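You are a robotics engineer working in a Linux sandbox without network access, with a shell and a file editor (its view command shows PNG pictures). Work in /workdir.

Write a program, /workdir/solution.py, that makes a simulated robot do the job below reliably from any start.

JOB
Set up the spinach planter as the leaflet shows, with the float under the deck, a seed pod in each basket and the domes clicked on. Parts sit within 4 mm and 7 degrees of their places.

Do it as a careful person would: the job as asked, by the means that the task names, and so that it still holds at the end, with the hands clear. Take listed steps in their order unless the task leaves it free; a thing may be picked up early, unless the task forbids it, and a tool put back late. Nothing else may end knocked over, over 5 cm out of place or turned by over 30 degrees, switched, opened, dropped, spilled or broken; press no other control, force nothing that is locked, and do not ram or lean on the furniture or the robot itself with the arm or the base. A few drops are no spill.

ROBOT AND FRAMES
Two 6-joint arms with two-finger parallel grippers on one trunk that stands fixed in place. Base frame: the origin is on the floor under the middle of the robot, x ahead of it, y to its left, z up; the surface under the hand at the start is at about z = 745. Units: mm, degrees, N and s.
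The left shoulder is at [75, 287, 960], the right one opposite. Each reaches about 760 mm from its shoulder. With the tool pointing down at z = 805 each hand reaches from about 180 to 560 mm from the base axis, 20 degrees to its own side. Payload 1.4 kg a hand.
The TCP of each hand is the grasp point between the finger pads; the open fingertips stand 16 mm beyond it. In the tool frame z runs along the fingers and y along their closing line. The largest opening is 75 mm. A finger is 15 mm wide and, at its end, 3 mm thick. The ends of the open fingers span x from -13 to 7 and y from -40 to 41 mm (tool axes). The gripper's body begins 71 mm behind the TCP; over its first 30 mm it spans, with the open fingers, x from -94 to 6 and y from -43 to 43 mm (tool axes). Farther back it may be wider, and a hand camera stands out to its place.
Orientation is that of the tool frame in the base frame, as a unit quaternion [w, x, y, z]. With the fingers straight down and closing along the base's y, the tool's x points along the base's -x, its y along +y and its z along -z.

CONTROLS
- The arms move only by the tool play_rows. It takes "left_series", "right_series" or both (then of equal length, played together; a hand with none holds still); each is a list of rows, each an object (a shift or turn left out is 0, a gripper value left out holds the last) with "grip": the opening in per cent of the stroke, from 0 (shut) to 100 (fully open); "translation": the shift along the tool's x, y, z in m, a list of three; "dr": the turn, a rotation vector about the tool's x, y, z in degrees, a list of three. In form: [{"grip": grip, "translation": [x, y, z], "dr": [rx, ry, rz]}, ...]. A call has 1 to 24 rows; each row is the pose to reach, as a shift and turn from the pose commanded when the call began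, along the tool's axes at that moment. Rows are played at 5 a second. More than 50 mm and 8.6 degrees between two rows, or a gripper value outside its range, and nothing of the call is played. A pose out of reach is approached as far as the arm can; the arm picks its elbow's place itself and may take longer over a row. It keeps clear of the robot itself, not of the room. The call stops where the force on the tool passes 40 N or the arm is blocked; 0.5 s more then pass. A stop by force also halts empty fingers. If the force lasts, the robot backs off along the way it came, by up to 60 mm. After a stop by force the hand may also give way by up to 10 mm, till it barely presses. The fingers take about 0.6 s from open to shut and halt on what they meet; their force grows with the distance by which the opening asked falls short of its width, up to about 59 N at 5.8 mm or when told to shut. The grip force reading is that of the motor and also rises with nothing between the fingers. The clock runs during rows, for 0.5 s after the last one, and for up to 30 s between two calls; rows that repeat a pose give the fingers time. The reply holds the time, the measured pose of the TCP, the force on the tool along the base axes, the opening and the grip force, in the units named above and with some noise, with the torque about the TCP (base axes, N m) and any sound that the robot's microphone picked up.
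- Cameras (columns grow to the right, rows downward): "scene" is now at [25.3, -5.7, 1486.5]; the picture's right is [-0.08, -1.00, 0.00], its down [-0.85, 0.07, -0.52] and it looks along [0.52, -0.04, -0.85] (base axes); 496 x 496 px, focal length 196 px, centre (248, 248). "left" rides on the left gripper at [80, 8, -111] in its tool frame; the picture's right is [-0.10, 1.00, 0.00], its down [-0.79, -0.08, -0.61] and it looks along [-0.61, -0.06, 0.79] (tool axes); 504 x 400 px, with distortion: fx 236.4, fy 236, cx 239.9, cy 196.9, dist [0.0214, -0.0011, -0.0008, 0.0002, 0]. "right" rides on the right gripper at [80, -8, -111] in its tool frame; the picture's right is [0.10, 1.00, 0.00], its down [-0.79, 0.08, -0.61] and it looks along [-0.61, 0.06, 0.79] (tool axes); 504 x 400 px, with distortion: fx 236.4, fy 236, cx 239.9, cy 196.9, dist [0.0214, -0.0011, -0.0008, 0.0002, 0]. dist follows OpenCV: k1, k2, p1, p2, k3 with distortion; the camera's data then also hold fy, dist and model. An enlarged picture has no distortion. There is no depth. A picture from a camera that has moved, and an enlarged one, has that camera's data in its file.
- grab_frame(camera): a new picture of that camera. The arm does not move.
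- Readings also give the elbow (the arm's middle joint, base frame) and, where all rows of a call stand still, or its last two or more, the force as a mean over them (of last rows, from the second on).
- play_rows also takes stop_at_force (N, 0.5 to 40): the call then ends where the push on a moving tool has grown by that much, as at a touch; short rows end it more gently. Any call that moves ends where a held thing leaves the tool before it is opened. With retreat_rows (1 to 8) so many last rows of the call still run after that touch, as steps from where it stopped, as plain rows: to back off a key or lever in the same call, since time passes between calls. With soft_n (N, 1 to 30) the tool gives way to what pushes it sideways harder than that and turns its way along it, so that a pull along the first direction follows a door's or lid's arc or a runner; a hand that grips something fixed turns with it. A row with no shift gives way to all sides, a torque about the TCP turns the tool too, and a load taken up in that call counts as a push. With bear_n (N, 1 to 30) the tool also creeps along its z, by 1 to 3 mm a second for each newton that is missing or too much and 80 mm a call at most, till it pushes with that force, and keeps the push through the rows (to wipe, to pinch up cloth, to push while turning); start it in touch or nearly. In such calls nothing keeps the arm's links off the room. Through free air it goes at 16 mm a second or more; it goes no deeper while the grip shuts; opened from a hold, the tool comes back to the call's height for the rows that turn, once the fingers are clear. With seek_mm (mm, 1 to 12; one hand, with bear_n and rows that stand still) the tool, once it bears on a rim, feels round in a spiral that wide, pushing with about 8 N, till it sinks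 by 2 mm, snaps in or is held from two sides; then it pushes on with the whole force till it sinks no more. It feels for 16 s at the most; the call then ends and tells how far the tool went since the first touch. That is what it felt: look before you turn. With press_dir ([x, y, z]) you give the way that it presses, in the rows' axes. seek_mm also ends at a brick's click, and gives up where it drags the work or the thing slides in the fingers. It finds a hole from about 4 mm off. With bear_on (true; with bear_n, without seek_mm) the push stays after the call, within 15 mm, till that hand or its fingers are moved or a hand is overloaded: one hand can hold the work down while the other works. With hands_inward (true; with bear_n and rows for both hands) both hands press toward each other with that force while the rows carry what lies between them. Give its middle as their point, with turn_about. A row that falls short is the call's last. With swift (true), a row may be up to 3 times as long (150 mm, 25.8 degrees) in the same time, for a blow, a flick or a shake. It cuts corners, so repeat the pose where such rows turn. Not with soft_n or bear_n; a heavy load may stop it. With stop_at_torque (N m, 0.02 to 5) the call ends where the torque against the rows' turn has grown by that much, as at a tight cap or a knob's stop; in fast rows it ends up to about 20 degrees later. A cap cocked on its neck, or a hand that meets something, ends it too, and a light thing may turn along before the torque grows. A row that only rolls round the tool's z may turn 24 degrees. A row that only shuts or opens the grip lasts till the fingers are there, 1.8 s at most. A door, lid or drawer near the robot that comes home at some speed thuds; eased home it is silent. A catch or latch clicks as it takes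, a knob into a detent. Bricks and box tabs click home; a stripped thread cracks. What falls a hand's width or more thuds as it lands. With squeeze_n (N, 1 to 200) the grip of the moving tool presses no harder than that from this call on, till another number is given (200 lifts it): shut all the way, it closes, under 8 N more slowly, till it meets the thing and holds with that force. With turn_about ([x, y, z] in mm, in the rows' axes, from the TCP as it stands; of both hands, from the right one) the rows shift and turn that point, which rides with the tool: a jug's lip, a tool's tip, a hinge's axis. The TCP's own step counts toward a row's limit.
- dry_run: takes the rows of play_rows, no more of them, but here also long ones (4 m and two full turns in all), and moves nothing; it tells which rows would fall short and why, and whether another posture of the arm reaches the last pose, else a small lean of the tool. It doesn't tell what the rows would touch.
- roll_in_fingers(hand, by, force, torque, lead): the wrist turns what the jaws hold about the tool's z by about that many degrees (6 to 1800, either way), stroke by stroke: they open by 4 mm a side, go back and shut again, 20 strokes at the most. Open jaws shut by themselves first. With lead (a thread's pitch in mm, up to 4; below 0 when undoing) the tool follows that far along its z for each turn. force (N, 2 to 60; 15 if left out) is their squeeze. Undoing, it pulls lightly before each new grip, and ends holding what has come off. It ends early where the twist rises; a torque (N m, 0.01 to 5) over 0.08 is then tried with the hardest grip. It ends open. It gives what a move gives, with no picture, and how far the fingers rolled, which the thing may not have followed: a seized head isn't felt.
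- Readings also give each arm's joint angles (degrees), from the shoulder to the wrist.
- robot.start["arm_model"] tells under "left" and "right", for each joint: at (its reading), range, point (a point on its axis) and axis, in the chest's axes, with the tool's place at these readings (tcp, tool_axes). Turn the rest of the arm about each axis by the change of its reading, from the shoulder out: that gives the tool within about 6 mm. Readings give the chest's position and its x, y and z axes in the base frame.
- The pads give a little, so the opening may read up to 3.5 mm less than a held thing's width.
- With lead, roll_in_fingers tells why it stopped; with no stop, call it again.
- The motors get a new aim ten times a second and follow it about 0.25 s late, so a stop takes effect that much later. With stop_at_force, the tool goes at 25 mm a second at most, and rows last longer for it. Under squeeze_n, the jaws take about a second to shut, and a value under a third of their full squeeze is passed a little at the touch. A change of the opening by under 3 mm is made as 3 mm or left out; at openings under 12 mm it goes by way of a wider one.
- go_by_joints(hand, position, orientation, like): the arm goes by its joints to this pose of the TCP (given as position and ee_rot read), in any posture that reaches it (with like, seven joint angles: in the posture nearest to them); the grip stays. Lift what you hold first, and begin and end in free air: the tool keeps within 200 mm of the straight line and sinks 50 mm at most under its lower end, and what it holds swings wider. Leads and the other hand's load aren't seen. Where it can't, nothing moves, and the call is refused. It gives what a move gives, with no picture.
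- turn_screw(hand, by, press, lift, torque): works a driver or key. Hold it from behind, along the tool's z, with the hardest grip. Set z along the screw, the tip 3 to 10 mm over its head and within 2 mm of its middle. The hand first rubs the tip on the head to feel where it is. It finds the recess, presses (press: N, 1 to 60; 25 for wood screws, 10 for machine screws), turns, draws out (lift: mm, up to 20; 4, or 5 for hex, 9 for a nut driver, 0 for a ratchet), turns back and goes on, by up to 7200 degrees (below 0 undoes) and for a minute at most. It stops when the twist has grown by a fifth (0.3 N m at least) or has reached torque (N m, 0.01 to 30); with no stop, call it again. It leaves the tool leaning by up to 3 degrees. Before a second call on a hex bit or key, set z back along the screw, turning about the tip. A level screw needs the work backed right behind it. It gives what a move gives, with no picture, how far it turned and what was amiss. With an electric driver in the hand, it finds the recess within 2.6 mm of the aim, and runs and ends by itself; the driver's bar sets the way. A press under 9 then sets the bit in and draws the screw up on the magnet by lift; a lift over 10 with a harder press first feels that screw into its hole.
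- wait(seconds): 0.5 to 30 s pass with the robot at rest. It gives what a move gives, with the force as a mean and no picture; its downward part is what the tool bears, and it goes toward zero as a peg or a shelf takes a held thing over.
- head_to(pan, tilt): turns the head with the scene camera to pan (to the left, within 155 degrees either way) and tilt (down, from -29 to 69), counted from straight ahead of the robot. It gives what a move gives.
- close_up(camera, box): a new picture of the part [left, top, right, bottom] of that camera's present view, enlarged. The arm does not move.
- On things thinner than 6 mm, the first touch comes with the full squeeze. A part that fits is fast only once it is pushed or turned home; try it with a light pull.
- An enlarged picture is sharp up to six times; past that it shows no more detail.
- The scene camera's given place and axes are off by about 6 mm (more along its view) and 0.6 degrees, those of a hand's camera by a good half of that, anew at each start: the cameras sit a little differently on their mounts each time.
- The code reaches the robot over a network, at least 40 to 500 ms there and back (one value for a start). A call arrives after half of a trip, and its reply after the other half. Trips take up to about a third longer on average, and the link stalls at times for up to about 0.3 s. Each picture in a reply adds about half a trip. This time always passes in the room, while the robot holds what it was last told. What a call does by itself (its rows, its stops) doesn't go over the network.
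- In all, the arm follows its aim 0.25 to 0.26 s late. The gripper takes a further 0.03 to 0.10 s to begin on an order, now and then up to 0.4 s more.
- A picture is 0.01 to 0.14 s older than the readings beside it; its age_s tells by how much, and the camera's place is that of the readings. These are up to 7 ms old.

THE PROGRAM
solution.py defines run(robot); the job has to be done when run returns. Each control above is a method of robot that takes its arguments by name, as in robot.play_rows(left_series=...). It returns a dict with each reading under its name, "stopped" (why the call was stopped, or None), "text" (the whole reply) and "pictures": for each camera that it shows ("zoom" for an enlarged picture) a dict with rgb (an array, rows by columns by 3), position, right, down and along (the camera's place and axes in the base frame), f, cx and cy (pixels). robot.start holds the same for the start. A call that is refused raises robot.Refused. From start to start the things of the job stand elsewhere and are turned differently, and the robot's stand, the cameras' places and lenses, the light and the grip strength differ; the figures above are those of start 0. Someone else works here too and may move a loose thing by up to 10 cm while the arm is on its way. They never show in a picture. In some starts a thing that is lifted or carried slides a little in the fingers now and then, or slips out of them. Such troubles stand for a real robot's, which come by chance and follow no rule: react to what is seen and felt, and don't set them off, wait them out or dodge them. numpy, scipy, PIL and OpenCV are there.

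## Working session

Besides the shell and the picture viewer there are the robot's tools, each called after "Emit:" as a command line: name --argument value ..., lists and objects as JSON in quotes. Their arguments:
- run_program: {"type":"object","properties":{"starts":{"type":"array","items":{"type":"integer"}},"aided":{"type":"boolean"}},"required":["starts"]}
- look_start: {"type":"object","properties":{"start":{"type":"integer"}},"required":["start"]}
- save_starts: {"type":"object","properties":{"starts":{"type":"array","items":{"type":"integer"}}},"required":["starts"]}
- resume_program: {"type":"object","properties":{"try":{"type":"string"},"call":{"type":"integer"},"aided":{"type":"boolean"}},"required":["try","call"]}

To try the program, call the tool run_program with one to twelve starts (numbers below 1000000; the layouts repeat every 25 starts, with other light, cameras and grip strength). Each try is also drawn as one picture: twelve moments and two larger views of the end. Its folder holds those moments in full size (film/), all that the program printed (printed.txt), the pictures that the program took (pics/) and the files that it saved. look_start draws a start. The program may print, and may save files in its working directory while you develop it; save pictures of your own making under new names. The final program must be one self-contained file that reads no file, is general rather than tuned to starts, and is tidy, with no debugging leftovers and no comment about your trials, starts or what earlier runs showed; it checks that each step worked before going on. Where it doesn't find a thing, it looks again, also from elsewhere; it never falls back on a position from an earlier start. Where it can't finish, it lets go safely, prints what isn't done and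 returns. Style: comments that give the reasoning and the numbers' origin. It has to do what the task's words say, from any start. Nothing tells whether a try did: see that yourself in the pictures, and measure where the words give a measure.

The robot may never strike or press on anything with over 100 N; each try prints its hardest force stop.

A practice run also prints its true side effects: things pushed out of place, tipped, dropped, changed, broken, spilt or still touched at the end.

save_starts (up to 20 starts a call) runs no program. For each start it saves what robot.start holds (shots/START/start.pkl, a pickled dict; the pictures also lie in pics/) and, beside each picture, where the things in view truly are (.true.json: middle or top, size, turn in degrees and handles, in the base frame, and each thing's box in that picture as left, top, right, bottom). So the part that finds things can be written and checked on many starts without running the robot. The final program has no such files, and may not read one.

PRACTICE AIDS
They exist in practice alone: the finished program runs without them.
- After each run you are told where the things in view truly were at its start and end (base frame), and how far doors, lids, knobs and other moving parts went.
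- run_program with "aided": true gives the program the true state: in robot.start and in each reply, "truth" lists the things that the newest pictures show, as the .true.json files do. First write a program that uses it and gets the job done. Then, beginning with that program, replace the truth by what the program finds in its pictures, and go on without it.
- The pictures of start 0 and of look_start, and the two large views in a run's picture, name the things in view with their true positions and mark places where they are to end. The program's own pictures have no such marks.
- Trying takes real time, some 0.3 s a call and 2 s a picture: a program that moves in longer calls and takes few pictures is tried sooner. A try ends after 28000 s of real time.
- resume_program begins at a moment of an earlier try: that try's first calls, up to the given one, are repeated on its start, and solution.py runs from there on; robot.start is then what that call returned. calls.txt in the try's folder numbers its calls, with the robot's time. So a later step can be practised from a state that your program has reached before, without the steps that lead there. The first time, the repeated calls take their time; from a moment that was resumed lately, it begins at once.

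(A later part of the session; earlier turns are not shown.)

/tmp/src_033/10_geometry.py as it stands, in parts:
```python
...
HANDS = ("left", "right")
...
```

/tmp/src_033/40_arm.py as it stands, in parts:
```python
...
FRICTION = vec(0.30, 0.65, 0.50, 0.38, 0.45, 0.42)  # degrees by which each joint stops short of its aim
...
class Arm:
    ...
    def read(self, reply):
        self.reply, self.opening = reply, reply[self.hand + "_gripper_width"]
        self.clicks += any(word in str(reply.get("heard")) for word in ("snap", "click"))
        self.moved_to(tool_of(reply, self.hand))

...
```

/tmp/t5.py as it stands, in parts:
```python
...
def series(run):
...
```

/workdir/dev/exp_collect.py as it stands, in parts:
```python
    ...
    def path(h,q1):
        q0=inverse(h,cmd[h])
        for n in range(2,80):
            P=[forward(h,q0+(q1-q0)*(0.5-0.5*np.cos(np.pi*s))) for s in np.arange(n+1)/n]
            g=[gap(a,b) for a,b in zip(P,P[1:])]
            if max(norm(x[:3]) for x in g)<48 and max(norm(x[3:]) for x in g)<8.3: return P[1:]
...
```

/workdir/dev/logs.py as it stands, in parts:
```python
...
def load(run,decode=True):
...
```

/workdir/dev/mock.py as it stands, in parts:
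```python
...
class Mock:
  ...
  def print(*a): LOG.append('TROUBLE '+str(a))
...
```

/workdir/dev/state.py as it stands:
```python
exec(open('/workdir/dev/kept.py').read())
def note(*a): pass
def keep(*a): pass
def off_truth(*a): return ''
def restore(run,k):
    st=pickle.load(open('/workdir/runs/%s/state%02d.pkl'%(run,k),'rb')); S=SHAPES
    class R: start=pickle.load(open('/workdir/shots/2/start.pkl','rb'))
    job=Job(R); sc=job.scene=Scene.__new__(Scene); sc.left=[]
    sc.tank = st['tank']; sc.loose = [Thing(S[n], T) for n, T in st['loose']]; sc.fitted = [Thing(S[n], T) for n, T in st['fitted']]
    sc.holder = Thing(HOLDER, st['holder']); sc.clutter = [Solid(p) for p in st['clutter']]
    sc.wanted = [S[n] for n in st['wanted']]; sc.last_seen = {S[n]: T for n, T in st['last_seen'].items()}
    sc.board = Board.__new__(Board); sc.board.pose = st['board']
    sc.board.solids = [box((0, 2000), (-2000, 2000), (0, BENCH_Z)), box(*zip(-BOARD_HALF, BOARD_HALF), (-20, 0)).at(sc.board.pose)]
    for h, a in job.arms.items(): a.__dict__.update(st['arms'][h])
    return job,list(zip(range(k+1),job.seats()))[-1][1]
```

```bash
cd /workdir && cat src/60_plan.py src/55_stock.py
```

```text
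# ---------------------------------------------------------------------------
# Choosing grasps and routes
# ---------------------------------------------------------------------------
STANDOFF = 70.0  # from this far back the hand camera sees a part past the fingers
HOVER = 18.0     # how far above its first gate a part comes in
RANDOM = np.random.default_rng(0)
# The room that the robot keeps free round its mast, the beam that bears the arms, and their feet, by dry_run.
TRUNK = [box((-150, 90), (-90, 90), (0, 1600)), box((-150, 168), (-460, 460), (0, 858))] \
    + [cone([(68, 0), (68, 1020)]).at(pose(BASE[hand] * (1, 1, 0))) for hand in HANDS]

# A place in the planter: its pose in the tank's frame, the poses above it at which the part is
# lined up on its way in, by how much it may be off sideways there, and from how high it may be let go.
# A tight one also has the height of the rim on which the part can catch.
Seat = namedtuple("Seat", "shape pose gates play drops rim", defaults=[None])
Stance = namedtuple("Stance", "cost tool opening")
NOWHERE = Stance(np.inf, None, None)


@lru_cache
def grasps_of(shape):
    """The grasps at which only the pads touch the part, on the way in as well."""
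    room = Room(shape.solids)
    return [g for g in shape.grasps if all(room.gaps(balls_at(backed(g.pose, back), hand_balls(g.width + more))).min() > 0.5
                                           for back, more in ((0, 3), (15, 10), (35, 10)))] + shape.grasps_within


def alike(A, B):
    """Whether two grasps are much the same."""
    return norm(apply(A, PAD) - apply(B, PAD)) < 6 and angle(A[:3, 2], B[:3, 2]) < 15


class Stances:
    """Where an arm can have its tool to hold a part at pose T: by grasp, and by the part's symmetries.

    Reach is worked out for all at once and gives a lower bound of the cost; room only when asked.
    `ways` lists (height above T, play of each open finger, cost), the best first. The hand also
    has to reach `rise` mm higher, and `back` mm back along its fingers.
    """

    def __init__(self, arm, shape, T, grasps, room, rise, ways, back=STANDOFF):
        self.arm, self.grasps, self.room, self.ways, self.known = arm, grasps, room, ways, {}
        poses = np.array([pose(R=turn(Z * spin)) for spin in shape.spins])
        self.tools = tools = T @ poses @ np.array([g.pose for g in grasps])[:, None]
        q = arm.roughly(np.array([tools, backed(tools, back), shifted(tools, rise * Z)]))
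        lean, tilt = np.arccos(np.clip(-tools[..., 2, 2], -1, 1)), abs(tools[..., 2, 1])
        way = np.nan_to_num(abs(q[1] - arm.q).max(-1))
        self.bounds = arm.strain(q).max(0) + 1.5 * lean + 3 * tilt + way / 150

    def best(self, i):
        if i not in self.known:
            best = NOWHERE
            for k in np.argsort(self.bounds[i]):
                if self.bounds[i, k] >= best.cost:
                    break
                for height, play, cost in self.ways:
                    tool, opening = shifted(self.tools[i, k], height * Z), min(round(self.grasps[i].width + 2 * play), 75)
                    cost += self.bounds[i, k]
                    if cost < best.cost:
                        best = min(best, Stance(cost + self.crowding(tool, opening, self.grasps[i].width), tool, opening),
                                   key=lambda stance: stance.cost)
            self.known[i] = best
        return self.known[i]

    def crowding(self, tool, opening, width):
        """A cost for what comes near the hand, open or shut, and near its way there."""
        balls = [self.arm.balls(self.arm.roughly(tool), opening, False), balls_at(tool, hand_balls(round(width)))]
        gaps = self.room.gaps(np.vstack(balls))
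        if gaps.min() < 1.5:
            return np.inf
        way = self.room.gaps(np.vstack([balls_at(backed(tool, back), hand_balls(opening)) for back in (15, 35, STANDOFF)]))
        gaps = np.minimum(gaps, way - 1)
        return np.inf if gaps.min() < 1.5 else float((np.maximum(9 - gaps, 0) ** 2).sum() / 20)


def rise_of(thing, room):
    """How far a part has to be lifted to come clear of all that is round it."""
    balls = balls_at(thing.pose, thing.shape.balls)
    return next((up for up in (20, 35, 50, 65) if room.gaps(balls + (0, 0, up, 0)).min() > 8), 80)


def picking(arm, thing, grasps, room):
    ways = (0, 10, 0), (0, 7, 0.7), (0, 4.5, 2)
    return Stances(arm, thing.shape, thing.pose, grasps, room, rise_of(thing, room), ways)


def placing(arm, seat, tank, grasps, room, back=STANDOFF):
    ways = [(drop, play, drop / 5 + cost) for drop in seat.drops for play, cost in ((8, 0), (4, 1))]
    rise = seat.gates[0][2, 3] - seat.pose[2, 3] + HOVER
    return Stances(arm, seat.shape, tank @ seat.pose, grasps, room, rise, ways, back)


def best_grasp(pick, place, limit=np.inf):
    """The cheapest grasp that suits both ends, as (cost, index), if there is one under the limit."""
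    own = np.array([g.cost for g in pick.grasps])
    bounds, best = own + pick.bounds.min(1) + place.bounds.min(1), (limit, None)
    for i in np.argsort(bounds):
        if bounds[i] >= best[0]:
            break
        cost = own[i] + place.best(i).cost
        if cost + pick.bounds[i].min() < best[0] and cost + pick.best(i).cost < best[0]:
            best = (cost + pick.best(i).cost, i)
    return best


def apart(a, b):
    """The distance between two sets of balls."""
    return float((cdist(a[:, :3], b[:, :3]) - a[:, 3:] - b[:, 3]).min())


def second_grasps(first, place):
    """How the other hand can take a part from grasp `first` and seat it: (cost, grasp), the best first."""
    giver = np.vstack([balls_at(backed(first.pose, back), hand_balls(round(first.width + more)))
                       for back, more in ((0, 0), (0, 14), (25, 14))])
    own, found = np.array([g.cost for g in place.grasps]), []
    for i in np.argsort(own + place.bounds.min(1))[:40]:
        grasp = place.grasps[i]
        for spin in range(0, 360, 15) if np.isfinite(place.best(i).cost) else ():
            T = pose(R=turn(Z * spin)) @ grasp.pose
            free = min(apart(giver, balls_at(backed(T, back), hand_balls(grasp.width + more)))
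                       for back, more in ((0, 0), (0, 18), (25, 18)))
            if free > 3:
                found.append((own[i] + place.best(i).cost + max(12 - free, 0) / 2, grasp._replace(pose=T)))
    return sorted(found, key=lambda f: f[0])


def meeting(giver, taker, grasps, room, spot):
    """The tool poses near a spot at which one hand can take what the other holds, by one of these grasps."""
    axes = np.array([turn(Z * yaw) @ turn(Y * -lean) @ tool_axes(roll) for yaw, lean, roll in
                     product(range(-120, 121, 15), range(30, 121, 15), range(-180, 180, 20))])
    offsets = np.array(list(product((-60, 0), (-60, 0, 60), (0, 50))))
    gives = np.tile(np.eye(4), (len(offsets), len(axes), 1, 1))
    gives[..., :3, :3], gives[..., :3, 3] = axes, spot + offsets[:, None]
    costs = giver.strain(giver.roughly(np.array([gives, backed(gives, 50)]))).max(0) + np.linalg.norm(offsets, axis=1)[:, None] / 60
    gives, costs, best = gives[np.isfinite(costs)], costs[np.isfinite(costs)], (np.inf,)
    costs = costs + abs(giver.roughly(gives)[:, 3:]).max(1) / 60
    for own, grasp in grasps[:12]:
        takes = gives @ giver.held.pose @ grasp.pose
        q = taker.roughly(np.array([takes, backed(takes, STANDOFF)]))
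        total = own + costs + taker.strain(q).max(0) + np.nan_to_num(abs(q[0, :, 3:]).max(1)) / 60
        for k in np.argsort(total)[:60]:
            if total[k] >= best[0]:
                break
            a = np.vstack([giver.balls(giver.roughly(backed(gives[k], back)), 75) for back in (0, 50)])
            b = taker.balls(q[0, k], 75)
            if room.gaps(np.vstack([a, b])).min() > 25 and apart(giver.link_balls(giver.roughly(gives[k])), b) > 20 \
                    and apart(taker.link_balls(q[0, k]), a) > 20:
                best = total[k], gives[k], grasp
    if len(best) == 1:
        raise BadGrip(f"no place for the hands to pass the {giver.held.shape.name}")
    return best[1:]


def route(arm, goal, opening, room, margin):
    """Corners in joint space from where the arm is to `goal`, `margin` mm clear of the room if it can.

    The ways are straight, have either end raised and drawn in, or make a random detour; the shortest is
    tried first. Less clearance counts as extra length, and so does the height at which a part is carried.
    """
    def gap_at(q):
        return room.gaps(arm.balls(q, opening)).min()

    def raised(q):
        T = forward(arm.hand, q)
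        inward = unit((BASE[arm.hand] - T[:3, 3]) * (1, 1, 0))
        moves = ((30, 0), (60, 0), (100, 0), (70, 15), (120, 40), (180, 90), (20, 90), (80, 170), (220, 170))
        found = inverse(arm.hand, np.array([shifted(T, up * Z + back * inward) for up, back in moves]))
        return [q] + [np.clip(f, low + 3, high - 3) for f in found if not np.isnan(f).any()]

    def clear(corners, margin):
        path = arm.paced(corners, 15)
        need = np.minimum(ends[0] + 2 * np.arange(len(path)), ends[1] + 2 * np.arange(len(path))[::-1]) - 2
        order = np.argsort(np.arange(len(path)) % 5, kind="stable")  # coarse first, to fail early
        return all(gap_at(path[i]) >= min(need[i], margin) for i in order)

    def near(q):
        return np.clip(q + RANDOM.normal((0, -10, 5, 0, 0, 0), (10, 12, 15, 20, 20, 20)), low + 5, high - 5)

    start, (low, high) = arm.angles, arm.limits
    ends = gap_at(start), gap_at(goal)
    # Where an end is in a tight spot, the freest postures near it are tried as well.
    firsts, lasts = (raised(q) + sorted((near(q) for _ in range(40 * (free < 5))), key=gap_at)[-4:]
                     for q, free in zip((start, goal), ends))
    ways = [[start, a, b, goal] for a in firsts for b in lasts]
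    ways += [[start, a, near((a + b) / 2), b, goal] for _, a, b, _ in RANDOM.choice(ways, 150)]
    lengths = [abs(np.diff(way, axis=0)).sum(0) @ vec(3, 3, 2, 1, 1, 0.3) + 100 * len(way)
               + (arm.held and 1.5 * max(forward(arm.hand, q)[2, 3] for q in way[1:-1]) or 0) for way in ways]
    choices = [(length + extra, share, way) for length, way in zip(lengths, ways)
               for share, extra in ((1, 0), (0.6, 150), (0.25, 2000))]
    for _, share, way in sorted(choices, key=lambda choice: choice[0]):
        if clear(way, share * margin):
            return way
    raise Trouble(f"no clear route for the {arm.hand} arm")


def shift_of_ends(A, B):
    """How far the ends of the planter would move from one pose to another."""
    return float(np.linalg.norm(apply(A, BAR.ends) - apply(B, BAR.ends), axis=1).max())


class Scene:
    """What stands where: the tank with what is fitted in it, and the parts that wait."""

    def __init__(self, robot):
        self.head = head = Head(robot)
        self.wanted = [FLOAT, DECK] + 4 * [BASKET, POD, DOME] + 2 * [POST] + [BAR]
        self.fitted = []  # the parts in the planter, with poses in the tank's frame
        self.loose = []   # the parts that wait
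        self.left = []    # the solids of a part that was just let go, till the next look
        fit = find_long_part(head.look(corners((250, -380, BOARD_Z), (650, 330, 830))), TANK, TANK_HEIGHT, [BOARD_Z], range(-12, 13, 3))
        if fit.support < 0.6:
            fit = find_long_part(head.look(None), TANK, TANK_HEIGHT, [BOARD_Z], range(-45, 46, 3))
        view = head.look(apply(fit.pose, corners((-50, -185, 0), (240, 185, 70))))
        fit = Fit(view, TANK, level(fit.pose, BOARD_Z), spread((20, 20, 8), (0.6, 0.6, 4)), fit.pose)
        if fit.support < 0.6:
            raise Trouble("the tank is not in sight")
        self.tank = level(fit.pose, BOARD_Z)
        head.anchor(fit.pose, self.tank)
        view.pose = head.correction @ view.given
        self.last_seen = {}
        for shape, foot in ((DECK, BOARD_Z + 10), (BAR, BOARD_Z)):  # the deck comes on two 10 mm blocks
            view.blockers = self.assembly()
            self.last_seen[shape] = level(find_long_part(view, shape, shape.height, [foot], range(-9, 10, 3)).pose, foot)
        dev_frame(self)  # dev
        views = self.wide_views()
        self.board, self.clutter = Board(views, self.tank @ pose(90 * X)), []  # the tank comes at the board's front
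        self.tank_then = self.tank  # where it stood when the board was last found
        spots = [self.board.pose @ pose((x, y, 0)) for x in (-100, 100) for y in range(-400, 401, 100)]
        self.holder = Thing(HOLDER, level(find_holder(views[2], spots, HOLDER.holes).pose, BOARD_Z))
        self.list_long_parts(view, views[2])
        for wide in views:
            self.clutter += Search(wide, self.board, self.solids() + self.clutter).clutter()
        self.list_round_parts(views)

    def assembly(self, tank=TANK.solids):
        return [solid.at(self.tank) for solid in sum((thing.solids for thing in self.fitted), tank)]

    def solids(self, without=(), tank=TANK.solids):
        return sum((thing.solids for thing in self.loose + [self.holder] if thing not in without), self.assembly(tank))

    def before(self, thing):
        """The solids that may hide a loose part: the board too, if the part is down on the bench."""
        return self.solids(without=[thing]) + self.board.solids[1:] * bool(thing.points[:, 2].min() < BOARD_Z - 8)

    def room(self, without=(), more=(), clutter_back=0):
        clutter = [solid.at(pose(clutter_back * X)) for solid in self.clutter]
        return Room(self.board.solids + TRUNK + clutter + self.left + self.solids(without, TANK.walls) + list(more))

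    def in_holder(self, thing):
        return thing.shape is POST and Room(self.holder.solids).gaps(balls_at(thing.pose, POST.balls))[0] < -3

    def planter(self):
        """The tank and its deck as one shape, which the other parts in it hide here and there."""
        members = [(TANK, np.eye(4))] + [(thing.shape, thing.pose) for thing in self.fitted if thing.shape is DECK]
        return Group(members, [solid for thing in self.fitted if thing.shape is not DECK for solid in thing.solids])

    def wide_views(self):
        return [self.head.look(corners((180, low, BENCH_Z), (720, low + 560, 800))) for low in (180, -280, -740)]

    def tank_view(self, more=np.zeros((0, 3))):
        tall = any(thing.shape is POST for thing in self.fitted) or DOME not in self.wanted
        return self.head.look(np.vstack([apply(self.tank, corners((-50, -185, 0), (50, 185, 250 if tall else 120))), more]))

    # -- the long parts ------------------------------------------------------
    def trace_up(self, view, shape, height, T, feet):
        """The pose of a long part that stood at T: there still, or wherever it has got to; None if not in sight.

        feet lists the levels on which it may stand; with more than one, it may also lie askew.
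        """
        fit = Fit(view, shape, T, spread((3, 3, 0.2), (0.05, 0.05, 1)))
        note("trace", height, round(fit.support, 2), round(fit.weakest, 2), fit.count, gap(T, fit.pose))  # dev
        if fit.weakest > 0.35:
            return fit.pose
        wide = self.head.look(np.vstack([at[:3, 3] + corners((-170, -300, 0), (170, 300, 60)) for at in (T, self.tank)]))
        wide.blockers = view.blockers
        anew = find_long_part(wide, shape, height, feet, heading(T[:3, 0]) + np.arange(-36, 37, 3)).pose
        fit = self.closer(shape, height, anew, np.eye(4), feet, view.blockers)
        if shape is BAR and fit.weakest < 0.7:
            anew = find_fallen_bar(wide, T).pose @ inv(BAR.fallen)
            fit = max(fit, self.closer(BAR, height, anew, BAR.fallen, feet, view.blockers), key=lambda f: f.support + f.weakest)
        return fit.pose if fit.support > 0.6 else None

    def closer(self, shape, height, T, posture, feet, blockers):
        """The best fit of a long part in an enlarged picture, near T @ posture."""
        view = self.head.look(apply(T, corners((-50, -190, 0), (50, 190, height))), 8)
        view.blockers, ray, reaches = blockers, unit(T[:3, 3] - view.eye), (8, 6, 4, 2.5, 2)
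        # One picture tells little about distance: so each level is tried, on the same line of sight.
        starts = [level(shifted(T, ray * (z - T[2, 3]) / ray[2]), z) @ posture for z in feet]
        fits = [Fit(view, shape, start, spread((5, 5, 0.2), (0.05, 0.05, 2)), reaches=reaches) for start in starts]
        fit, free = max(fits, key=lambda f: f.weakest), Fit(view, shape, T @ posture, spread(8, (3, 8, 3)), reaches=reaches)
        fit = free if len(feet) > 1 and free.weakest > fit.weakest + 0.1 else fit
        keep("moved", view, TANK if isinstance(shape, Group) else shape, fit.pose)  # dev
        note("MOVED", height, [round(f.weakest, 2) for f in fits + [free]], round(fit.support, 2), fit.pose[:3, 3], rotvec(fit.pose), shape is BAR and off_truth(BAR, fit.pose))  # dev
        return fit

    def find_tank(self, view):
        """Bring the tank's pose up to date, as it is loose; returns how far it has moved."""
        T = self.trace_up(view, self.planter(), TANK_HEIGHT, self.tank, [BOARD_Z])
        if T is None:
            raise Trouble("the tank is not in sight")
        moved = shift_of_ends(self.tank, T)
        # A view that an arm partly hides is good to about half a millimetre only.
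        if moved > 1 or not view.blockers:
            self.tank = level(T, BOARD_Z)
        return moved

    def find_board(self, views):
        """If the tank has moved, the board may have gone with it, and all that stands on it."""
        if shift_of_ends(self.tank_then, self.tank) > 5:
            old, along = self.board.pose, self.tank @ inv(self.tank_then)
            self.board = max((Board(views, guess) for guess in (old, along @ old)), key=lambda board: board.plainness)
            self.tank_then, along = self.tank, self.board.pose @ inv(old)
            note("BOARD", gap(old, self.board.pose), round(self.board.plainness, 2))  # dev
            if shift_of_ends(old, self.board.pose) > 4:
                self.holder = Thing(HOLDER, along @ self.holder.pose)
                self.last_seen = {shape: along @ T for shape, T in self.last_seen.items()}

    def list_long_parts(self, view, side_view):
        self.loose = []
        for shape in (DECK, BAR):
            if shape in self.wanted:
                view.blockers = self.solids() if shape is BAR else []
                feet = [BENCH_Z, BOARD_Z] + [BOARD_Z + 10, BOARD_Z + TANK_HEIGHT] * (shape is DECK)
                T = self.trace_up(view, shape, shape.height, self.last_seen[shape], feet)
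                if T is not None:
                    self.last_seen[shape] = T
                    self.loose.append(Thing(shape, T))
        posts = self.posts_in(side_view, self.holder.pose)
        if len(posts) < self.wanted.count(POST):  # perhaps the holder has been moved
            view = self.head.look(apply(self.holder.pose, corners((-130, -170, 0), (130, 170, 200))))
            spots = [self.holder.pose @ pose((0, y, 0), turn(Z * yaw)) for y in (-100, 0, 100) for yaw in (-12, 0, 12)]
            fits = [find_holder(view, spots, holes) for holes in [HOLDER.holes] + [[hole] for hole in HOLDER.holes]]
            T = level(max(fits, key=lambda f: f.count * f.support).pose, BOARD_Z)
            note("HOLDER", gap(self.holder.pose, T), [(f.count, round(f.support, 2)) for f in fits])  # dev
            if len(self.posts_in(view, T)) > len(posts):
                self.holder, posts = Thing(HOLDER, T), self.posts_in(view, T)
        self.loose += posts

    def posts_in(self, view, holder):
        """The posts mirror the wood, so few of their edges show. But an empty hole is nearly black:
        1.3 darker than the block in log units, where a post's foot is 0.4 darker."""
        view.blockers, posts = self.solids(without=[self.holder]) + placed(HOLDER, holder), []
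        for T in holder @ HOLDER.holes:
            hole, block = (np.median(logs(view.colours(view.project(apply(T, circle(40 * Z, r, ANY)[:, :3]))))[:, 0])
                           for r in (3, 14))
            fit = Fit(view, POST, T, spread((1, 1, 0.2), 1), reaches=(4, 3, 2))
            note("hole", round(fit.support, 2), round(hole - block, 2))  # dev
            if fit.support > 0.4 and hole - block > -0.75:
                posts.append(Thing(POST, T))
        return posts

    # -- the round parts -----------------------------------------------------
    def sought(self):
        """The kinds of round part that may lie about."""
        missing = self.wanted.count(POST) > sum(thing.shape is POST for thing in self.loose)
        return [shape for shape in (FLOAT, BASKET, POD, DOME) if shape in self.wanted] + [POST] * missing

    def search(self, view, sought=None):
        """The round parts that a view shows on the wood, each with its quality."""
        tall = [thing for thing in self.loose if thing.shape in (DECK, BAR, POST) and thing is not sought]
        view.blockers = self.solids(without=[thing for thing in self.loose if thing not in tall])
        found = Search(view, self.board, view.blockers + self.clutter).all(self.sought() + ([sought.shape] if sought else []))
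        return [(Thing(shape, T), quality) for shape, T, quality in found]

    def list_round_parts(self, views):
        for thing, quality in sorted(sum((self.search(view) for view in views), []), key=lambda f: -f[1]):
            if quality > 0.63 and all(norm(thing.middle - other.middle) > 22 for other in self.loose):
                self.loose.append(thing)
                note("survey", round(quality, 2), off_truth(thing.shape, thing.pose))  # dev

    def merge(self, thing):
        """Take in a part as a hand camera saw it, in place of what was listed there."""
        self.loose = [other for other in self.loose if norm(thing.middle - other.middle) > 22] + [thing]

    # -- checking ------------------------------------------------------------
    def mouth(self, view, seat):
        """The log colour of a basket's mouth against the green of the deck before it, and how much
        brighter than that its middle is."""
        def colours(xs, ys, z):
            return logs(view.colours(view.project(apply(self.tank, vec(*seat.pose[:2, 3], z) + list(product(xs, ys, [0]))))))

        top, deck = POD_Z + POD.height, np.median(colours((-26, -23, -20), (-28, -24, 24, 28), LEDGE_Z + DECK_THICKNESS)[:, 1])
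        ring = np.median(colours((-7, -4, 4, 7), (-7, -4, 4, 7), top), 0)
        return ring - deck, colours(range(-4, 5), range(-4, 5), top)[:, 1].max() - ring[1]

    def refit(self, view, thing):
        """The fit of a part that sits level in the planter, near its pose in the tank's frame."""
        others = [solid for other in self.fitted if other is not thing for solid in other.solids]
        view.blockers = [solid.at(self.tank) for solid in TANK.walls + others]
        tilt = 0.05 if thing.shape in (DECK, BAR) else 1
        return Fit(view, thing.shape, self.tank @ thing.pose, spread((2, 2, 0.3), (tilt, tilt, 1)), reaches=(5, 3, 2, 2))

    def seated(self, view, seat):
        """The part as it sits in its seat, in the tank's frame; None if the picture does not show it there."""
        shape, T = seat.shape, self.tank @ seat.pose
        if shape in (POD, DOME):
            # Their edges are faint here, but colours tell. The mouth's red is -1.4 if it is empty and -0.4
            # with a pod, whose seed is 0.7 brighter; its blue is -0.75 then, and 0.1 under a dome.
            (red, _, blue), seed = self.mouth(view, seat)
            note("seated", shape.name, np.round([red, blue, seed], 2).tolist(), "TRUE", in_tank(shape, T))  # dev
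            there = blue > -0.35 if shape is DOME else red > -0.85 and blue < -0.35 and seed > 0.35
            return Thing(shape, seat.pose) if there else None
        fit = self.refit(view, Thing(shape, seat.pose))
        # What has caught on a rim stands 8 mm or more too high there, and so appears 4 mm farther off.
        aside = np.linalg.norm((apply(fit.pose, shape.ends) - apply(T, shape.ends))[:, :2], axis=1).max()
        keep("seated", view, shape, fit.pose)  # dev
        note("seated", shape.name, round(fit.support, 2), round(fit.weakest, 2), fit.count, round(fit.surprise, 1), gap(T, fit.pose), round(aside, 1), "TRUE", in_tank(shape, fit.pose))  # dev
        # An empty seat shows up to 0.4 of a round part's edges; a long one that is askew keeps most of its own.
        shows = fit.support > 0.7 and fit.weakest > 0.25 if shape in (DECK, BAR) else fit.support > 0.55
        return Thing(shape, inv(self.tank) @ fit.pose) if shows and aside < (2.5 if shape is DECK else 3.8) else None

    def check(self, seat=None):
        """Look at the planter, the arms being out of sight; returns the part that sits in the seat, if one does."""
        view, self.left = self.tank_view(), []
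        self.find_tank(view)
        # Baskets have 2 mm of play in the deck, and a dome has to meet its basket where that is now.
        for i, thing in enumerate(self.fitted):
            if seat and seat.shape is DOME and thing.shape is BASKET and abs(thing.pose[1, 3] - seat.pose[1, 3]) < 20:
                fit = self.refit(view, thing)
                note("basket", round(fit.support, 2), gap(self.tank @ thing.pose, fit.pose), in_tank(BASKET, fit.pose))  # dev
                if fit.support > 0.75:
                    self.fitted[i] = Thing(BASKET, level(inv(self.tank) @ fit.pose, BASKET_Z))
        return seat and self.seated(view, seat)

    def accept(self, thing):
        self.fitted.append(thing)
        self.wanted.remove(thing.shape)

    def survey(self):
        """List the parts that wait, the arms being out of sight."""
        views = self.wide_views()
        self.find_board(views)
        self.list_long_parts(views[1], views[2])
        self.list_round_parts(views)
```

```bash
cd /workdir && sed -n 228,392p src/70_job.py
```

```text
        own, heights = np.array([g.cost for g in grasps]) / 2 + 8, np.round([apply(g.pose, PAD)[2] / 8 for g in grasps])
        for arm, thing, pick in picks if isinstance(seat.shape, Lathe) and limit > 14 else ():
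            for height in np.unique(heights):
                order = [i for i in np.argsort(own + pick.bounds.min(1)) if heights[i] == height][:20]
                for i in sorted(order, key=lambda i: own[i] + pick.best(i).cost)[:2 if best else 12]:
                    first = own[i] + pick.best(i).cost
                    for cost, _ in second_grasps(grasps[i], places[OTHER[arm.hand]])[:1] if first < limit else ():
                        if first + cost < limit:
                            limit, best = first + cost, (arm, thing, grasps[i], pick.best(i))
        if best is None and gently:
            return self.plan(seat, things, False)
        # Failing that, any grasp will do: the part is then set down where it is easier to take.
        for arm, thing, pick in picks if isinstance(seat.shape, Lathe) and best is None else ():
            for i in np.argsort(own + pick.bounds.min(1))[:60]:
                if own[i] + pick.best(i).cost < limit:
                    limit, best = own[i] + pick.best(i).cost, (arm, thing, grasps[i], pick.best(i))
        if best is None:
            raise Trouble(f"no way to bring a {seat.shape.name} to its place")
        note("plan", best[0].hand, round(limit, 1), best[1].middle, "tilt", round(angle(best[1].pose[:3, 2], Z)), "q", best[0].roughly(best[3].tool).round(), best[3].opening, "hold", apply(best[2].pose, PAD), round(angle(best[2].pose[:3, 2], -Z)))  # dev
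        return best

    def letdowns_at(self, point):
        return sum(norm(spot - point) < 15 for spot in self.letdowns)

    def candidates(self, shape):
        """The parts of one kind that have let the hand down least often."""
        if all(self.letdowns_at(thing.middle) >= 3 for thing in self.scene.loose if thing.shape is shape):
            self.sweep(shape)
        counts = {thing: self.letdowns_at(thing.middle) for thing in self.scene.loose if thing.shape is shape}
        if not counts:
            raise Trouble(f"no {shape.name} is in sight")
        return [thing for thing, count in counts.items() if count == min(counts.values())]

    def sweep(self, shape):
        """Look for a part with the hand cameras, from all over the bench."""
        scene, known = self.scene, [thing.middle for thing in self.scene.loose]
        for arm in self.arms.values() if isinstance(shape, Lathe) else ():
            for x, y in ((280, 470), (430, 470), (430, 250), (280, 250), (280, 30), (430, 30)):
                at = vec(x, y * SIDE[arm.hand], 950)
                q = arm.roughly(pose(at, tool_axes(heading(at - BASE[arm.hand]), 5)))
                if arm.slack(q) > 2 and scene.room().gaps(arm.balls(q, 75)).min() > 20:
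                    self.travel(arm, q, 75)
                    new = [thing for thing, quality in scene.search(arm.look())
                           if quality > 0.6 and all(norm(thing.middle - middle) > 22 for middle in known)]
                    for thing in new:
                        scene.merge(thing)
                    if any(thing.shape is shape for thing in new):
                        return

    def pick(self, seat):
        shape = seat.shape
        arm, thing, grasp, stance = self.plan(seat, self.candidates(shape))
        self.letdowns.append(thing.middle)
        try:
            # The hand camera is best at placing the part from close to the posture in which it is taken.
            for _ in range(3):
                self.travel(arm, arm.solve(backed(stance.tool, STANDOFF)), stance.opening)
                arm, thing, grasp, stance = self.plan(seat, [self.find_again(arm, thing)])
                step = gap(arm.tool, backed(stance.tool, STANDOFF))
                if norm(step[:3]) < 20 and norm(step[3:]) < 18:
                    break
            else:
                self.travel(arm, arm.solve(backed(stance.tool, STANDOFF)), stance.opening)
            arm.glide(backed(stance.tool, STANDOFF - 10), backed(stance.tool, 32), grip=stance.opening)
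            self.still_there(arm, thing)
        finally:  # should another attempt be needed, it comes from another side
            self.tried.append(grasp.pose)
        # Gripped rightly, a round part reads 0.5 to 3 mm less than its width; more means that it is askew.
        self.take(arm, shape, grasp, stance.tool, len(self.tried) / 2 - 0.2 if isinstance(shape, Lathe) else 4)
        self.origin = thing.pose
        self.scene.loose.remove(thing)
        arm.glide(shifted(stance.tool, rise_of(thing, self.scene.room()) * Z), speed=8)
        self.letdowns.pop()
        return arm

    def take(self, arm, shape, grasp, tool, excess=4):
        """Go in and shut the fingers on a part for which `tool` is the right pose."""
        arm.glide(tool, speed=8)
        note("reach", gap(tool @ pose(PAD), arm.tool @ pose(PAD)))  # dev
        if norm(apply(arm.tool, PAD) - apply(tool, PAD)) > 8:
            raise Trouble(f"the fingers met something on their way to the {shape.name}")
        arm.settle(tool, PAD, vec(2.5, 2.5, 2, 3, 3, 1.5 if shape in (DECK, BAR) else 3), 3)
        arm.grip(0, squeeze_n=shape.squeeze)
        note("grip", gap(tool @ pose(PAD), arm.tool @ pose(PAD)), "width", arm.opening, round(grasp.width))  # dev
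        if not -6 < arm.opening - grasp.width < excess:
            raise Trouble(f"the fingers closed to {arm.opening:.0f} mm on the {shape.name}")
        # The pads centre the part between them and square it; along their faces it stays as it stood.
        off = gap(pose(PAD), inv(arm.tool) @ tool @ pose(PAD)) * (1, 0, 1, 0, 1, 0)
        arm.held, arm.held_width = Thing(shape, nudged(pose(PAD), off) @ pose(-PAD) @ inv(grasp.pose)), arm.opening
        arm.held_doubt = np.linalg.inv(spread_about(pose(PAD), arm.held.pose, (1, 0.5, 1), (1, 1.5, 1)))

    def hand_over(self, giver, seat):
        """Pass the held part to the other hand, over the board behind the tank."""
        scene, taker, shape = self.scene, self.arms[OTHER[giver.hand]], seat.shape
        place = placing(taker, seat, scene.tank, grasps_of(shape), scene.room())
        first = Grasp(inv(giver.held.pose), giver.opening, 0)
        tool, grasp = meeting(giver, taker, second_grasps(first, place), scene.room(), apply(scene.tank, (110, 0, 180)))
        self.travel(giver, giver.solve(tool))
        self.glance_at_held(giver)
        tool = giver.tool @ giver.held.pose @ grasp.pose
        note("meet", tool[:3, 3], giver.q, taker.solve(tool), "hold", apply(grasp.pose, PAD), round(angle(grasp.pose[:3, 2], -Z)))  # dev
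        self.travel(taker, taker.solve(backed(tool, STANDOFF)), grasp.width + 18, park_other=False)
        # So far from where they were calibrated, the arms disagree by some millimetres: the taker looks itself.
        T = giver.tool @ giver.held.pose
        view = taker.look(apply(T, shape.skin), 35)
        view.blockers = giver.solids()
        fit = Fit(view, shape, T, spread(3, 2), reaches=(8, 6, 4, 2.5, 2))
        keep("passed", view, shape, fit.pose, taker)  # dev
        note("passed", round(fit.support, 2), round(fit.weakest, 2), fit.count, gap(T, fit.pose), off_truth(shape, fit.pose))  # dev
        if fit.support > 0.5 and fit.count > 20:
            tool = fit.with_doubt(np.linalg.inv(fit.prior), depth_doubt(view, T[:3, 3], 0.03))[0] @ grasp.pose
        taker.glide(backed(tool, 30))
        self.take(taker, shape, grasp, tool)
        taker.held_doubt = 4 * taker.held_doubt
        giver.held = None
        giver.grip(first.width + 14)
        giver.back_off(50)
        self.park(giver)
        return taker

    # -- placing ------------------------------------------------------------
    def orient(self, arm, seat):
        """Choose which way the held part is to face in its seat, as round ones may face any way.

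        Returns the height and the opening at which to let go, or None if the hand cannot get there.
        """
        scene, held = self.scene, arm.held
        # Less reach is asked for than in planning, as the part never sits in the fingers quite as planned.
        stance = placing(arm, seat, scene.tank, [Grasp(inv(held.pose), arm.opening + 1, 0)], scene.room(), 30).best(0)
        if stance.tool is None:
            return None
        T = inv(scene.tank @ seat.pose) @ stance.tool @ held.pose
        arm.held = Thing(held.shape, held.pose @ pose(R=T[:3, :3].T))
        return T[2, 3], stance.opening

    def tool_for(self, arm, T):
        """The tool's pose that puts the held part at T in the tank's frame."""
        return self.scene.tank @ T @ inv(arm.held.pose)

    def lookout(self, arm, seat):
        """A posture beside the seat at which the held part shows against wood; rather behind the tank,
        where a part that slips out stays on the bench."""
        view, room, solids, options = copy(arm.whole), self.scene.room(), self.scene.solids(), []
        view.pose, view.fingers = arm.mount, hand_solids(arm.opening)
        points = apply(arm.held.pose, Trace(view, arm.held.shape, arm.held.pose).points)
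        for aside, along, up in product((0, 60, 80, 105, 130, -60, -80), (0, -50, 50), (HOVER, HOVER + 20)):
            tool = self.tool_for(arm, shifted(seat.gates[0], (aside, along, up)))
            q = arm.roughly(tool)
            if len(points) and arm.slack(q) > 2 and room.gaps(arm.balls(q, arm.opening)).min() > 10:
                eye = apply(tool, view.eye)
                lost = np.any([solid.hides(eye, 3 * apply(tool, points) - 2 * eye) for solid in solids], 0).mean()
                options.append((5 * lost + (abs(aside) + abs(along)) / 100 + (aside < 0) + up / 50 + arm.strain(q) / 2, tool))
        return arm.solve(min(options, key=lambda o: o[0])[1] if options else self.tool_for(arm, shifted(seat.gates[0], HOVER * Z)))

    def miss(self, arm, T):
        """By how much the ends of the held part lie beside and above where pose T has them."""
        ends = arm.held.shape.ends
        off = apply(inv(self.scene.tank) @ arm.tool @ arm.held.pose, ends) - apply(T, ends)
        return np.hypot(off[:, 0], off[:, 1]).max(), off[:, 2].max()

    def catches(self, arm, T, allowed):
        """Lower the part to T; the soft arm stops short where it catches."""
        arm.glide(self.tool_for(arm, T), speed=6)
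        if arm.held.shape in (DECK, BAR):  # a long part swings in the fingers instead
            self.oversee(arm)
```

```bash
cd /workdir && cat /tmp/t5.py; echo ------; cat /tmp/t6.py; echo -----; cat dev/harness.py; cat dev/ev.sh; cat /tmp/scan.py
```

```text
exec(open('/workdir/dev/state.py').read())
import sys
np.set_printoptions(precision=2,suppress=True,linewidth=200)
def series(run):
    L=load(run,False); aim={h:tool_of(L[0][2],h) for h in HANDS}; out=[]; prev={h:inverse(h,aim[h]) for h in HANDS}
    for n,(name,k,r) in enumerate(L):
        if 'refused' in r: continue
        if name=='go_by_joints':
            w,x,y,z=k['orientation']; aim[k['hand']]=pose(k['position'],Rotation.from_quat([x,y,z,w]).as_matrix())
        if name=='play_rows':
            for h in HANDS:
                if h+'_series' in k:
                    row=k[h+'_series'][-1]; aim[h]=aim[h]@pose(np.array(row.get('translation',(0,0,0)))*1000,turn(row.get('dr',(0,0,0))))
                    q=inverse(h,tool_of(r,h))
                    if r['stopped']: aim[h]=tool_of(r,h)
                    out.append((n,h,q,inverse(h,aim[h])-q,q-prev[h],r[h+'_force'],r[h+'_gripper_width'])); prev[h]=q
    return out
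if __name__=='__main__':
    S=series('033_start60')
    for s in S:
        if 773<=s[0]<=790: print(s[0],s[2][:3],s[3],s[4][:4],s[5])
    for run in ('033_start60','033_start59','033_start58','033_start57','033_start55'):
        S=series(run)
        for h in HANDS:
            E=np.array([s[3] for s in S if s[1]==h]); print(run,h,np.percentile(E,5,0),np.percentile(E,95,0))
------
src=open('/tmp/t5.py').read().split("if __name__")[0]; exec(src)
S=series('033_start60'); L=load('033_start60',False)
std=set(L[2][2])
for s in S:
    if 44<=s[0]<=90 and s[1]=='right':
        name,k,r=L[s[0]]
        print(s[0],len(k['right_series']),[x for x in k if x!='right_series'],s[2].round(),s[3],np.sign(s[4].round(1)),r['stopped'],[ (x,r[x]) for x in r if x not in std])
-----

# ---- development only: log every call for replay ----
import pickle as _pk, traceback as _tb, time as _time
np.set_printoptions(precision=1, suppress=True, linewidth=220, legacy='1.25')
_NAMES = {'net basket': 'basket', 'spinach seed pod': 'pod', 'grow dome': 'dome', 'water float': 'float', 'lamp post': 'post',
          'planter deck': 'deck', 'grow light bar': 'light bar', 'planter tank': 'tank'}
_D = {}
_SH = {s.name: s for s in (DECK, BAR, BASKET, POD, DOME, FLOAT, POST)}
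def _pack(r):
    r = dict(r)
    r['pictures'] = {c: dict(p, rgb=cv2.imencode('.png', p['rgb'], [cv2.IMWRITE_PNG_COMPRESSION, 1])[1]) for c, p in r.get('pictures', {}).items()}
    return r
class _Logged:
    def __init__(s, robot):
        s._r = robot; s.start = robot.start; s.Refused = robot.Refused
        if _STATE: s.start = dict(robot.start, pictures={h: robot.grab_frame(camera=h)['pictures'][h] for h in HANDS})
        s._f = open('log.pkl', 'wb'); _pk.dump(('start', {}, _pack(robot.start)), s._f); s.n = 0; s.truth = robot.start.get('truth'); s.last = None
    def __getattr__(s, name):
        f = getattr(s._r, name)
        def call(**k):
            s.n += 1
            try: r = f(**k)
            except s.Refused as e:
                _pk.dump((name, k, {'refused': str(e)}), s._f); s._f.flush(); note('REFUSED', name, e); raise
            _pk.dump((name, k, _pack(r)), s._f); s._f.flush()
            s.truth = r.get('truth', s.truth)
            if r.get('heard') or r.get('stopped'): note('HEARD', r.get('heard'), r.get('stopped'))
            for a in _D['job'].arms.values() if s.truth and 'M' in _D else ():
                if a.held and name == 'play_rows':
                    q = inverse(a.hand, tool_of(r, a.hand)); T = a.model(q); t, c = _nearest(a.held.shape, T @ a.held.pose)
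                    if t:
                        now = np.r_[apply(inv(T) @ _D['M'], t['centre'])]
                        if s.last is not None and s.last[0] is a and s.last[2] == s.n - 1 and 4.5 < norm(now - s.last[1]) and norm(now) < 80 + 100 * (a.held.shape is POST): note('SLIDE', a.held.shape.name, now - s.last[1], t['centre'], t['tilt'])
                        s.last = a, now, s.n
                elif a.held and s.last: s.last = s.last[0], s.last[1], s.n
            return r
        return call
def note(*a):
    _D['out'].write('[%d] %s\n' % (_D['R'].n, ' '.join(str(x) for x in a).replace('array', ''))); _D['out'].flush()
def keep(tag, view, shape, T, arm=None):
    sc = _D.get('scene')
    _pk.dump(dict(n=_D['R'].n, tag=tag, pose=view.pose, shape=shape.name, T=T, tool=arm and arm.tool, opening=arm and arm.opening, M=_D.get('M'),
                  blockers=[(s.points, s.planes) for s in view.blockers], fingers=[(s.points, s.planes) for s in view.fingers], tank=sc and sc.tank, board=sc and hasattr(sc, 'board') and sc.board.pose,
                  held=arm and arm.held and arm.held.pose, doubt=arm and arm.held_doubt, fitted=sc and [(t.shape.name, t.pose) for t in sc.fitted]), _D['keep']); _D['keep'].flush()
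def _truths(name):
    return [t for t in _D['R'].truth or [] if _NAMES.get(t['name'], t['name']) == name or name in t['name']]
def dev_frame(sc):
    _D['scene'] = sc
    d = _truths('deck')
    if d: _D['true_tank'] = pose(vec(d[0]['centre'][0] - 100, d[0]['centre'][1], 757)); _D['M'] = sc.tank @ inv(_D['true_tank'])
def _nearest(shape, T):
    c = apply(T, (0, 0, {TANK: 35}.get(shape) or shape.height / 2))
    ts = _truths(shape.name)
    if not ts or 'M' not in _D: return None, c
    return min(ts, key=lambda t: norm(apply(_D['M'], t['centre']) - c)), c
def off_truth(shape, T):
    t, c = _nearest(shape, T)
    head = '%s@%s t%.0f' % (shape.name, c.round(), angle(T[:3, 2], Z))
    return head if t is None else head + ' ERR %s t%s' % (c - apply(_D['M'], t['centre']), t.get('tilt'))
def in_tank(shape, T):
    t, c = _nearest(shape, T)
    return None if t is None else (apply(inv(_D['scene'].tank) @ _D['M'], t['centre']), t.get('tilt'), t.get('yaw'))
def dev_trace(e):
    if not isinstance(e, Trouble): note('PRINT', _tb.format_exc()[-400:])
_STATE = _STATES = None
_ONLY = None
def dev_skip(job, seat):
    k = _D['i'] = _D.get('i', -1) + 1
    if _STATE and k < _D['k']: return True
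    if _ONLY and not _ONLY(job, k, seat): return True
    sc = job.scene; th = lambda t: (t.shape.name, t.pose)
    st = dict(k=k, n0=_D.get('n0', 0), n=_D['R'].n + _D.get('n0', 0), tank=sc.tank, tank_then=sc.tank_then, loose=[th(t) for t in sc.loose], fitted=[th(t) for t in sc.fitted], holder=sc.holder.pose, board=sc.board.pose,
              clutter=[s.points for s in sc.clutter], M=_D.get('M'), true_tank=_D.get('true_tank'), correction=sc.head.correction, wanted=[s.name for s in sc.wanted],
              last_seen={s.name: T for s, T in sc.last_seen.items()},
              arms={h: {n: getattr(a, n) for n in ('errors', 'covariance', 'aim', 'load', 'base_angle', 'mount', 'q')} for h, a in job.arms.items()})
    _pk.dump(st, open('state%02d.pkl' % k, 'wb'))
    note('=====', k, seat.shape.name, 'cpu', round(_time.process_time()))
def dev_start(job):
    _D['job'] = job
    if not _STATE: return False
    import base64
    st = _pk.loads(base64.b64decode(_STATE)); S = _SH
    sc = job.scene = Scene.__new__(Scene); sc.left = []
    _D.update(scene=sc, k=st['k'], n0=st['n'], true_tank=st['true_tank'])
    if st['M'] is not None: _D['M'] = st['M']
    sc.tank = st['tank']; sc.tank_then = st.get('tank_then', st['tank']); sc.loose = [Thing(S[n], T) for n, T in st['loose']]; sc.fitted = [Thing(S[n], T) for n, T in st['fitted']]
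    sc.holder = Thing(HOLDER, st['holder']); sc.clutter = [Solid(p) for p in st['clutter']]
    sc.wanted = [S[n] for n in st['wanted']]; sc.last_seen = {S[n]: T for n, T in st['last_seen'].items()}
    sc.board = Board.__new__(Board); sc.board.pose = st['board']
    sc.board.solids = [box((0, 2000), (-2000, 2000), (0, BENCH_Z)), box(*zip(-BOARD_HALF, BOARD_HALF), (-20, 0)).at(sc.board.pose)]
    sc.head = Head.__new__(Head); sc.head.robot = job.robot; sc.head.correction = st['correction']
    sc.head.whole = View(job.robot.grab_frame(camera='scene')['pictures']['scene']); sc.head.whole.pose = st['correction'] @ sc.head.whole.given
    for h, a in job.arms.items(): a.__dict__.update(st['arms'][h])
    return True
_run = run
def run(robot):
    import builtins
    global _STATE
    if _STATES: _STATE = _STATES[min(_STATES, key=lambda c: abs(c - robot.start['clock']))]
    _D.update(out=open('out.txt', 'w'), keep=open('keep.pkl', 'wb'), R=_Logged(robot)); lines = []
    def _print(*a):
        lines.append(' '.join(str(x) for x in a)); note('PRINT', lines[-1])
    globals()['print'] = _print
    try: _run(_D['R'])
    except Exception: _print(_tb.format_exc()[-500:])
    builtins.print('\n'.join(lines)[-600:])
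#!/bin/bash
# ev.sh RUN [pattern] [width]: events of a run, repeats folded
f=/workdir/runs/$1/out.txt
grep -E "${2:-PRINT|HEARD|MOVED|TAKEN|=====}" $f | grep -E '^\[' | sed -e 's/; trying again//' -e 's/ cpu [0-9]*//' -e 's/===== /#/' -e 's/  */ /g' -e 's/\[ /[/g' -e 's/PRINT //' -e 's/HEARD //' -e 's/the \([a-z ]*\) ended \(.*\) mm above and \(.*\) mm beside its place/\1 +\2\/\3/' -e 's/no place for the hands to pass the/nopass/' -e 's/ in the fingers//' -e 's/TAKEN as slid .*ERR/slid/' -e 's/snap None/snap/' -e 's/Not done.*//' | cut -c1-${3:-90} | awk '{k=$0; sub(/^\[[0-9]+\] /,"",k); if(k!=p) printf "%s | ", $0; p=k} END{print ""}' | sed -e 's/\(\[[0-9]*\] #[0-9]* [a-z]* | \)\+\(\[[0-9]*\] #\)/\2/g'
import pickle,glob,sys,re
from multiprocessing import Pool
def f(d):
    out=[];n=-1
    try:
        F=open(d+'/log.pkl','rb')
        while True:
            name,k,r=pickle.load(F); n+=1
            t=r.get('text','')
            for l in t.split('\n'):
                if 'out of reach' in l or 'leant' in l: out.append((n,l[:150]))
    except Exception as e: pass
    return d,out
if __name__=='__main__':
    for d,out in Pool(4).map(f,sorted(sum((glob.glob('runs/'+p) for p in sys.argv[1:]),[]))):
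        if out: print(d,len(out)); [print('   ',o) for o in out[:4]]
```

```bash
cd /workdir && cat > /tmp/t7.py <<'EOF'
src=open('/tmp/t5.py').read().split("if __name__")[0]; exec(src)
run=sys.argv[1]; hand=sys.argv[2]
S=series(run); L=load(run,False)
for s in S:
    if s[1]==hand and 83<=s[0]<=420:
        name,k,r=L[s[0]]
        mv=s[4]; res=s[3]-np.sign(mv)*FRICTION
        res[abs(mv)<0.5]=np.nan
        if np.isfinite(res).sum()>=2: print(s[0],len(k[hand+'_series']),s[2].round()[:3],res, round(s[6]), r['stopped'] or '')
EOF
python3 /tmp/t7.py 033_start60 right | head -90
```

```text
83 20 [-85. -12. 100.] [ 0.2  -0.01 -0.1   0.12 -0.38  0.19] 25 
104 24 [38. 40. 79.] [ 0.21  0.6  -1.66  1.01  0.07  0.24] 42 
106 7 [37. 45. 79.] [ 0.81  0.41 -0.94  0.67   nan  0.64] 42 
108 6 [37. 50. 77.] [  nan  0.08 -0.06 -0.04   nan  0.59] 42 
111 5 [36. 48. 76.] [  nan -0.42 -1.12  0.57   nan  0.53] 20 
112 7 [37. 40. 64.] [ 0.36 -1.07 -0.09 -0.12   nan  0.03] 20 
115 7 [44. 26. 90.] [ 0.54 -0.31 -0.89  0.16 -0.32  0.6 ] 20 
116 4 [44. 27. 93.] [  nan -0.03 -0.62 -0.01   nan   nan] 20 
131 1 [44. 27. 93.] [  nan   nan   nan -0.61   nan  0.48] 20 
138 7 [44. 29. 96.] [  nan -0.11 -0.67  0.2    nan   nan] 20 
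151 1 [44. 28. 97.] [ nan  nan  nan  nan 0.12 0.53] 20 
161 4 [44. 28. 97.] [  nan   nan   nan -0.59  0.11  0.12] 20 
163 20 [44. 29. 98.] [  nan  0.18 -1.8   0.88   nan   nan] 20 
168 8 [46. 21. 96.] [ 0.61  0.32 -1.06  0.77 -0.01  0.44] 37 
169 23 [-85. -11.  99.] [-0.22 -0.62  0.59  0.06 -0.09 -0.41] 37 
389 14 [-10.  16. 120.] [ 0.85 -1.    0.59  0.51  0.16  0.88] 64 
391 7 [-12.  21. 123.] [ 0.73 -0.26  0.46 -0.38   nan  0.62] 64 
393 6 [-14.  27. 123.] [ 0.8  -0.52  0.43  0.18   nan  0.58] 64 
398 7 [-14.  22. 121.] [ 0.55 -0.39  0.59  0.16 -0.11   nan] 42 
399 24 [53. 43. 53.] [ 0.38  1.37 -2.67  1.26  0.06  0.34] 42 
400 5 [54. 55. 33.] [  nan  0.34 -0.7   0.26   nan   nan] 42 
403 5 [54. 53. 43.] [ 0.33  1.16 -3.16  1.47 -0.12  0.28] 42 
404 4 [54. 53. 49.] [  nan  2.2  -2.79  0.89   nan   nan] 42 
406 1 [54. 53. 48.] [  nan   nan   nan   nan -0.09  0.46] 42 
```

```bash
cd /workdir && cat > /tmp/t8.py <<'EOF'
src=open('/tmp/t5.py').read().split("if __name__")[0]; exec(src)
L=load('033_start60',False)
for n in range(92,106):
    name,k,r=L[n]
    print(n,name,[x for x in k],r.get('stopped'),r.get('right_position'),r.get('right_joint angles'))
# residual of joint 0 on slow moves, by run and hand, before/after the first stop
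import glob,os
for run in sorted(os.path.basename(d) for d in glob.glob('runs/033_*')):
    L=load(run,False); S=series(run)
    stops=[(n,[h for h in HANDS if h+'_series' in k]) for n,(name,k,r) in enumerate(L) if r.get('stopped')]
    if not stops: continue
    print(run,stops)
    for h in HANDS:
        cuts=[0]+[n for n,_ in stops]+[99999]
        out=[]
        for a,b in zip(cuts,cuts[1:]):
            R=[s[3][0]-np.sign(s[4][0])*FRICTION[0] for s in S if s[1]==h and a<s[0]<b and 0.5<abs(s[4][0])<8]
            out.append((len(R),round(float(np.median(R)),2) if R else None))
        print('   ',h,out)
EOF
python3 /tmp/t8.py
```

```text
92 grab_frame ['camera'] None None None
93 play_rows ['left_series'] None [76.1, -513.9, 1041.8] [-85.4, -12.0, 0.0, 100.2, 79.9, 90.3, -0.2]
94 play_rows ['left_series'] None [76.1, -513.9, 1041.8] [-85.4, -12.0, 0.0, 100.2, 79.9, 90.3, -0.2]
95 play_rows ['left_series', 'squeeze_n'] None [76.1, -513.9, 1041.7] [-85.4, -12.0, 0.0, 100.2, 79.9, 90.3, -0.2]
96 play_rows ['left_series'] stopped in row 5 (left hand): the held thing left the tool; the commanded pose is now the measured one [76.0, -513.7, 1041.8] [-85.4, -12.0, 0.0, 100.2, 79.9, 90.3, -0.2]
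97 play_rows ['left_series'] None [76.2, -513.8, 1041.8] [-85.3, -12.0, 0.0, 100.2, 79.9, 90.3, -0.2]
98 go_by_joints ['hand', 'position', 'orientation', 'like'] None [76.2, -513.8, 1041.8] [-85.3, -12.0, 0.0, 100.2, 79.9, 90.3, -0.2]
99 play_rows ['left_series'] None [76.2, -513.8, 1041.8] [-85.3, -12.0, 0.0, 100.2, 79.9, 90.3, -0.2]
100 close_up ['camera', 'box'] None None None
101 close_up ['camera', 'box'] None None None
102 close_up ['camera', 'box'] None None None
103 close_up ['camera', 'box'] None None None
104 play_rows ['right_series'] None [430.0, -12.6, 854.0] [38.0, 39.9, 0.0, 79.0, 44.2, 99.1, 34.9]
105 grab_frame ['camera'] None None None
033_start55 [(315, ['left'])]
    left [(19, 0.09), (11, -0.04)]
    right [(19, -0.03), (32, -0.01)]
033_start60 [(96, ['left'])]
    left [(4, -0.11), (19, 0.03)]
    right [(3, -0.17), (34, 0.71)]
033_start66 [(92, ['right'])]
    left [(0, None), (19, 0.07)]
    right [(4, 0.1), (32, 0.06)]
```

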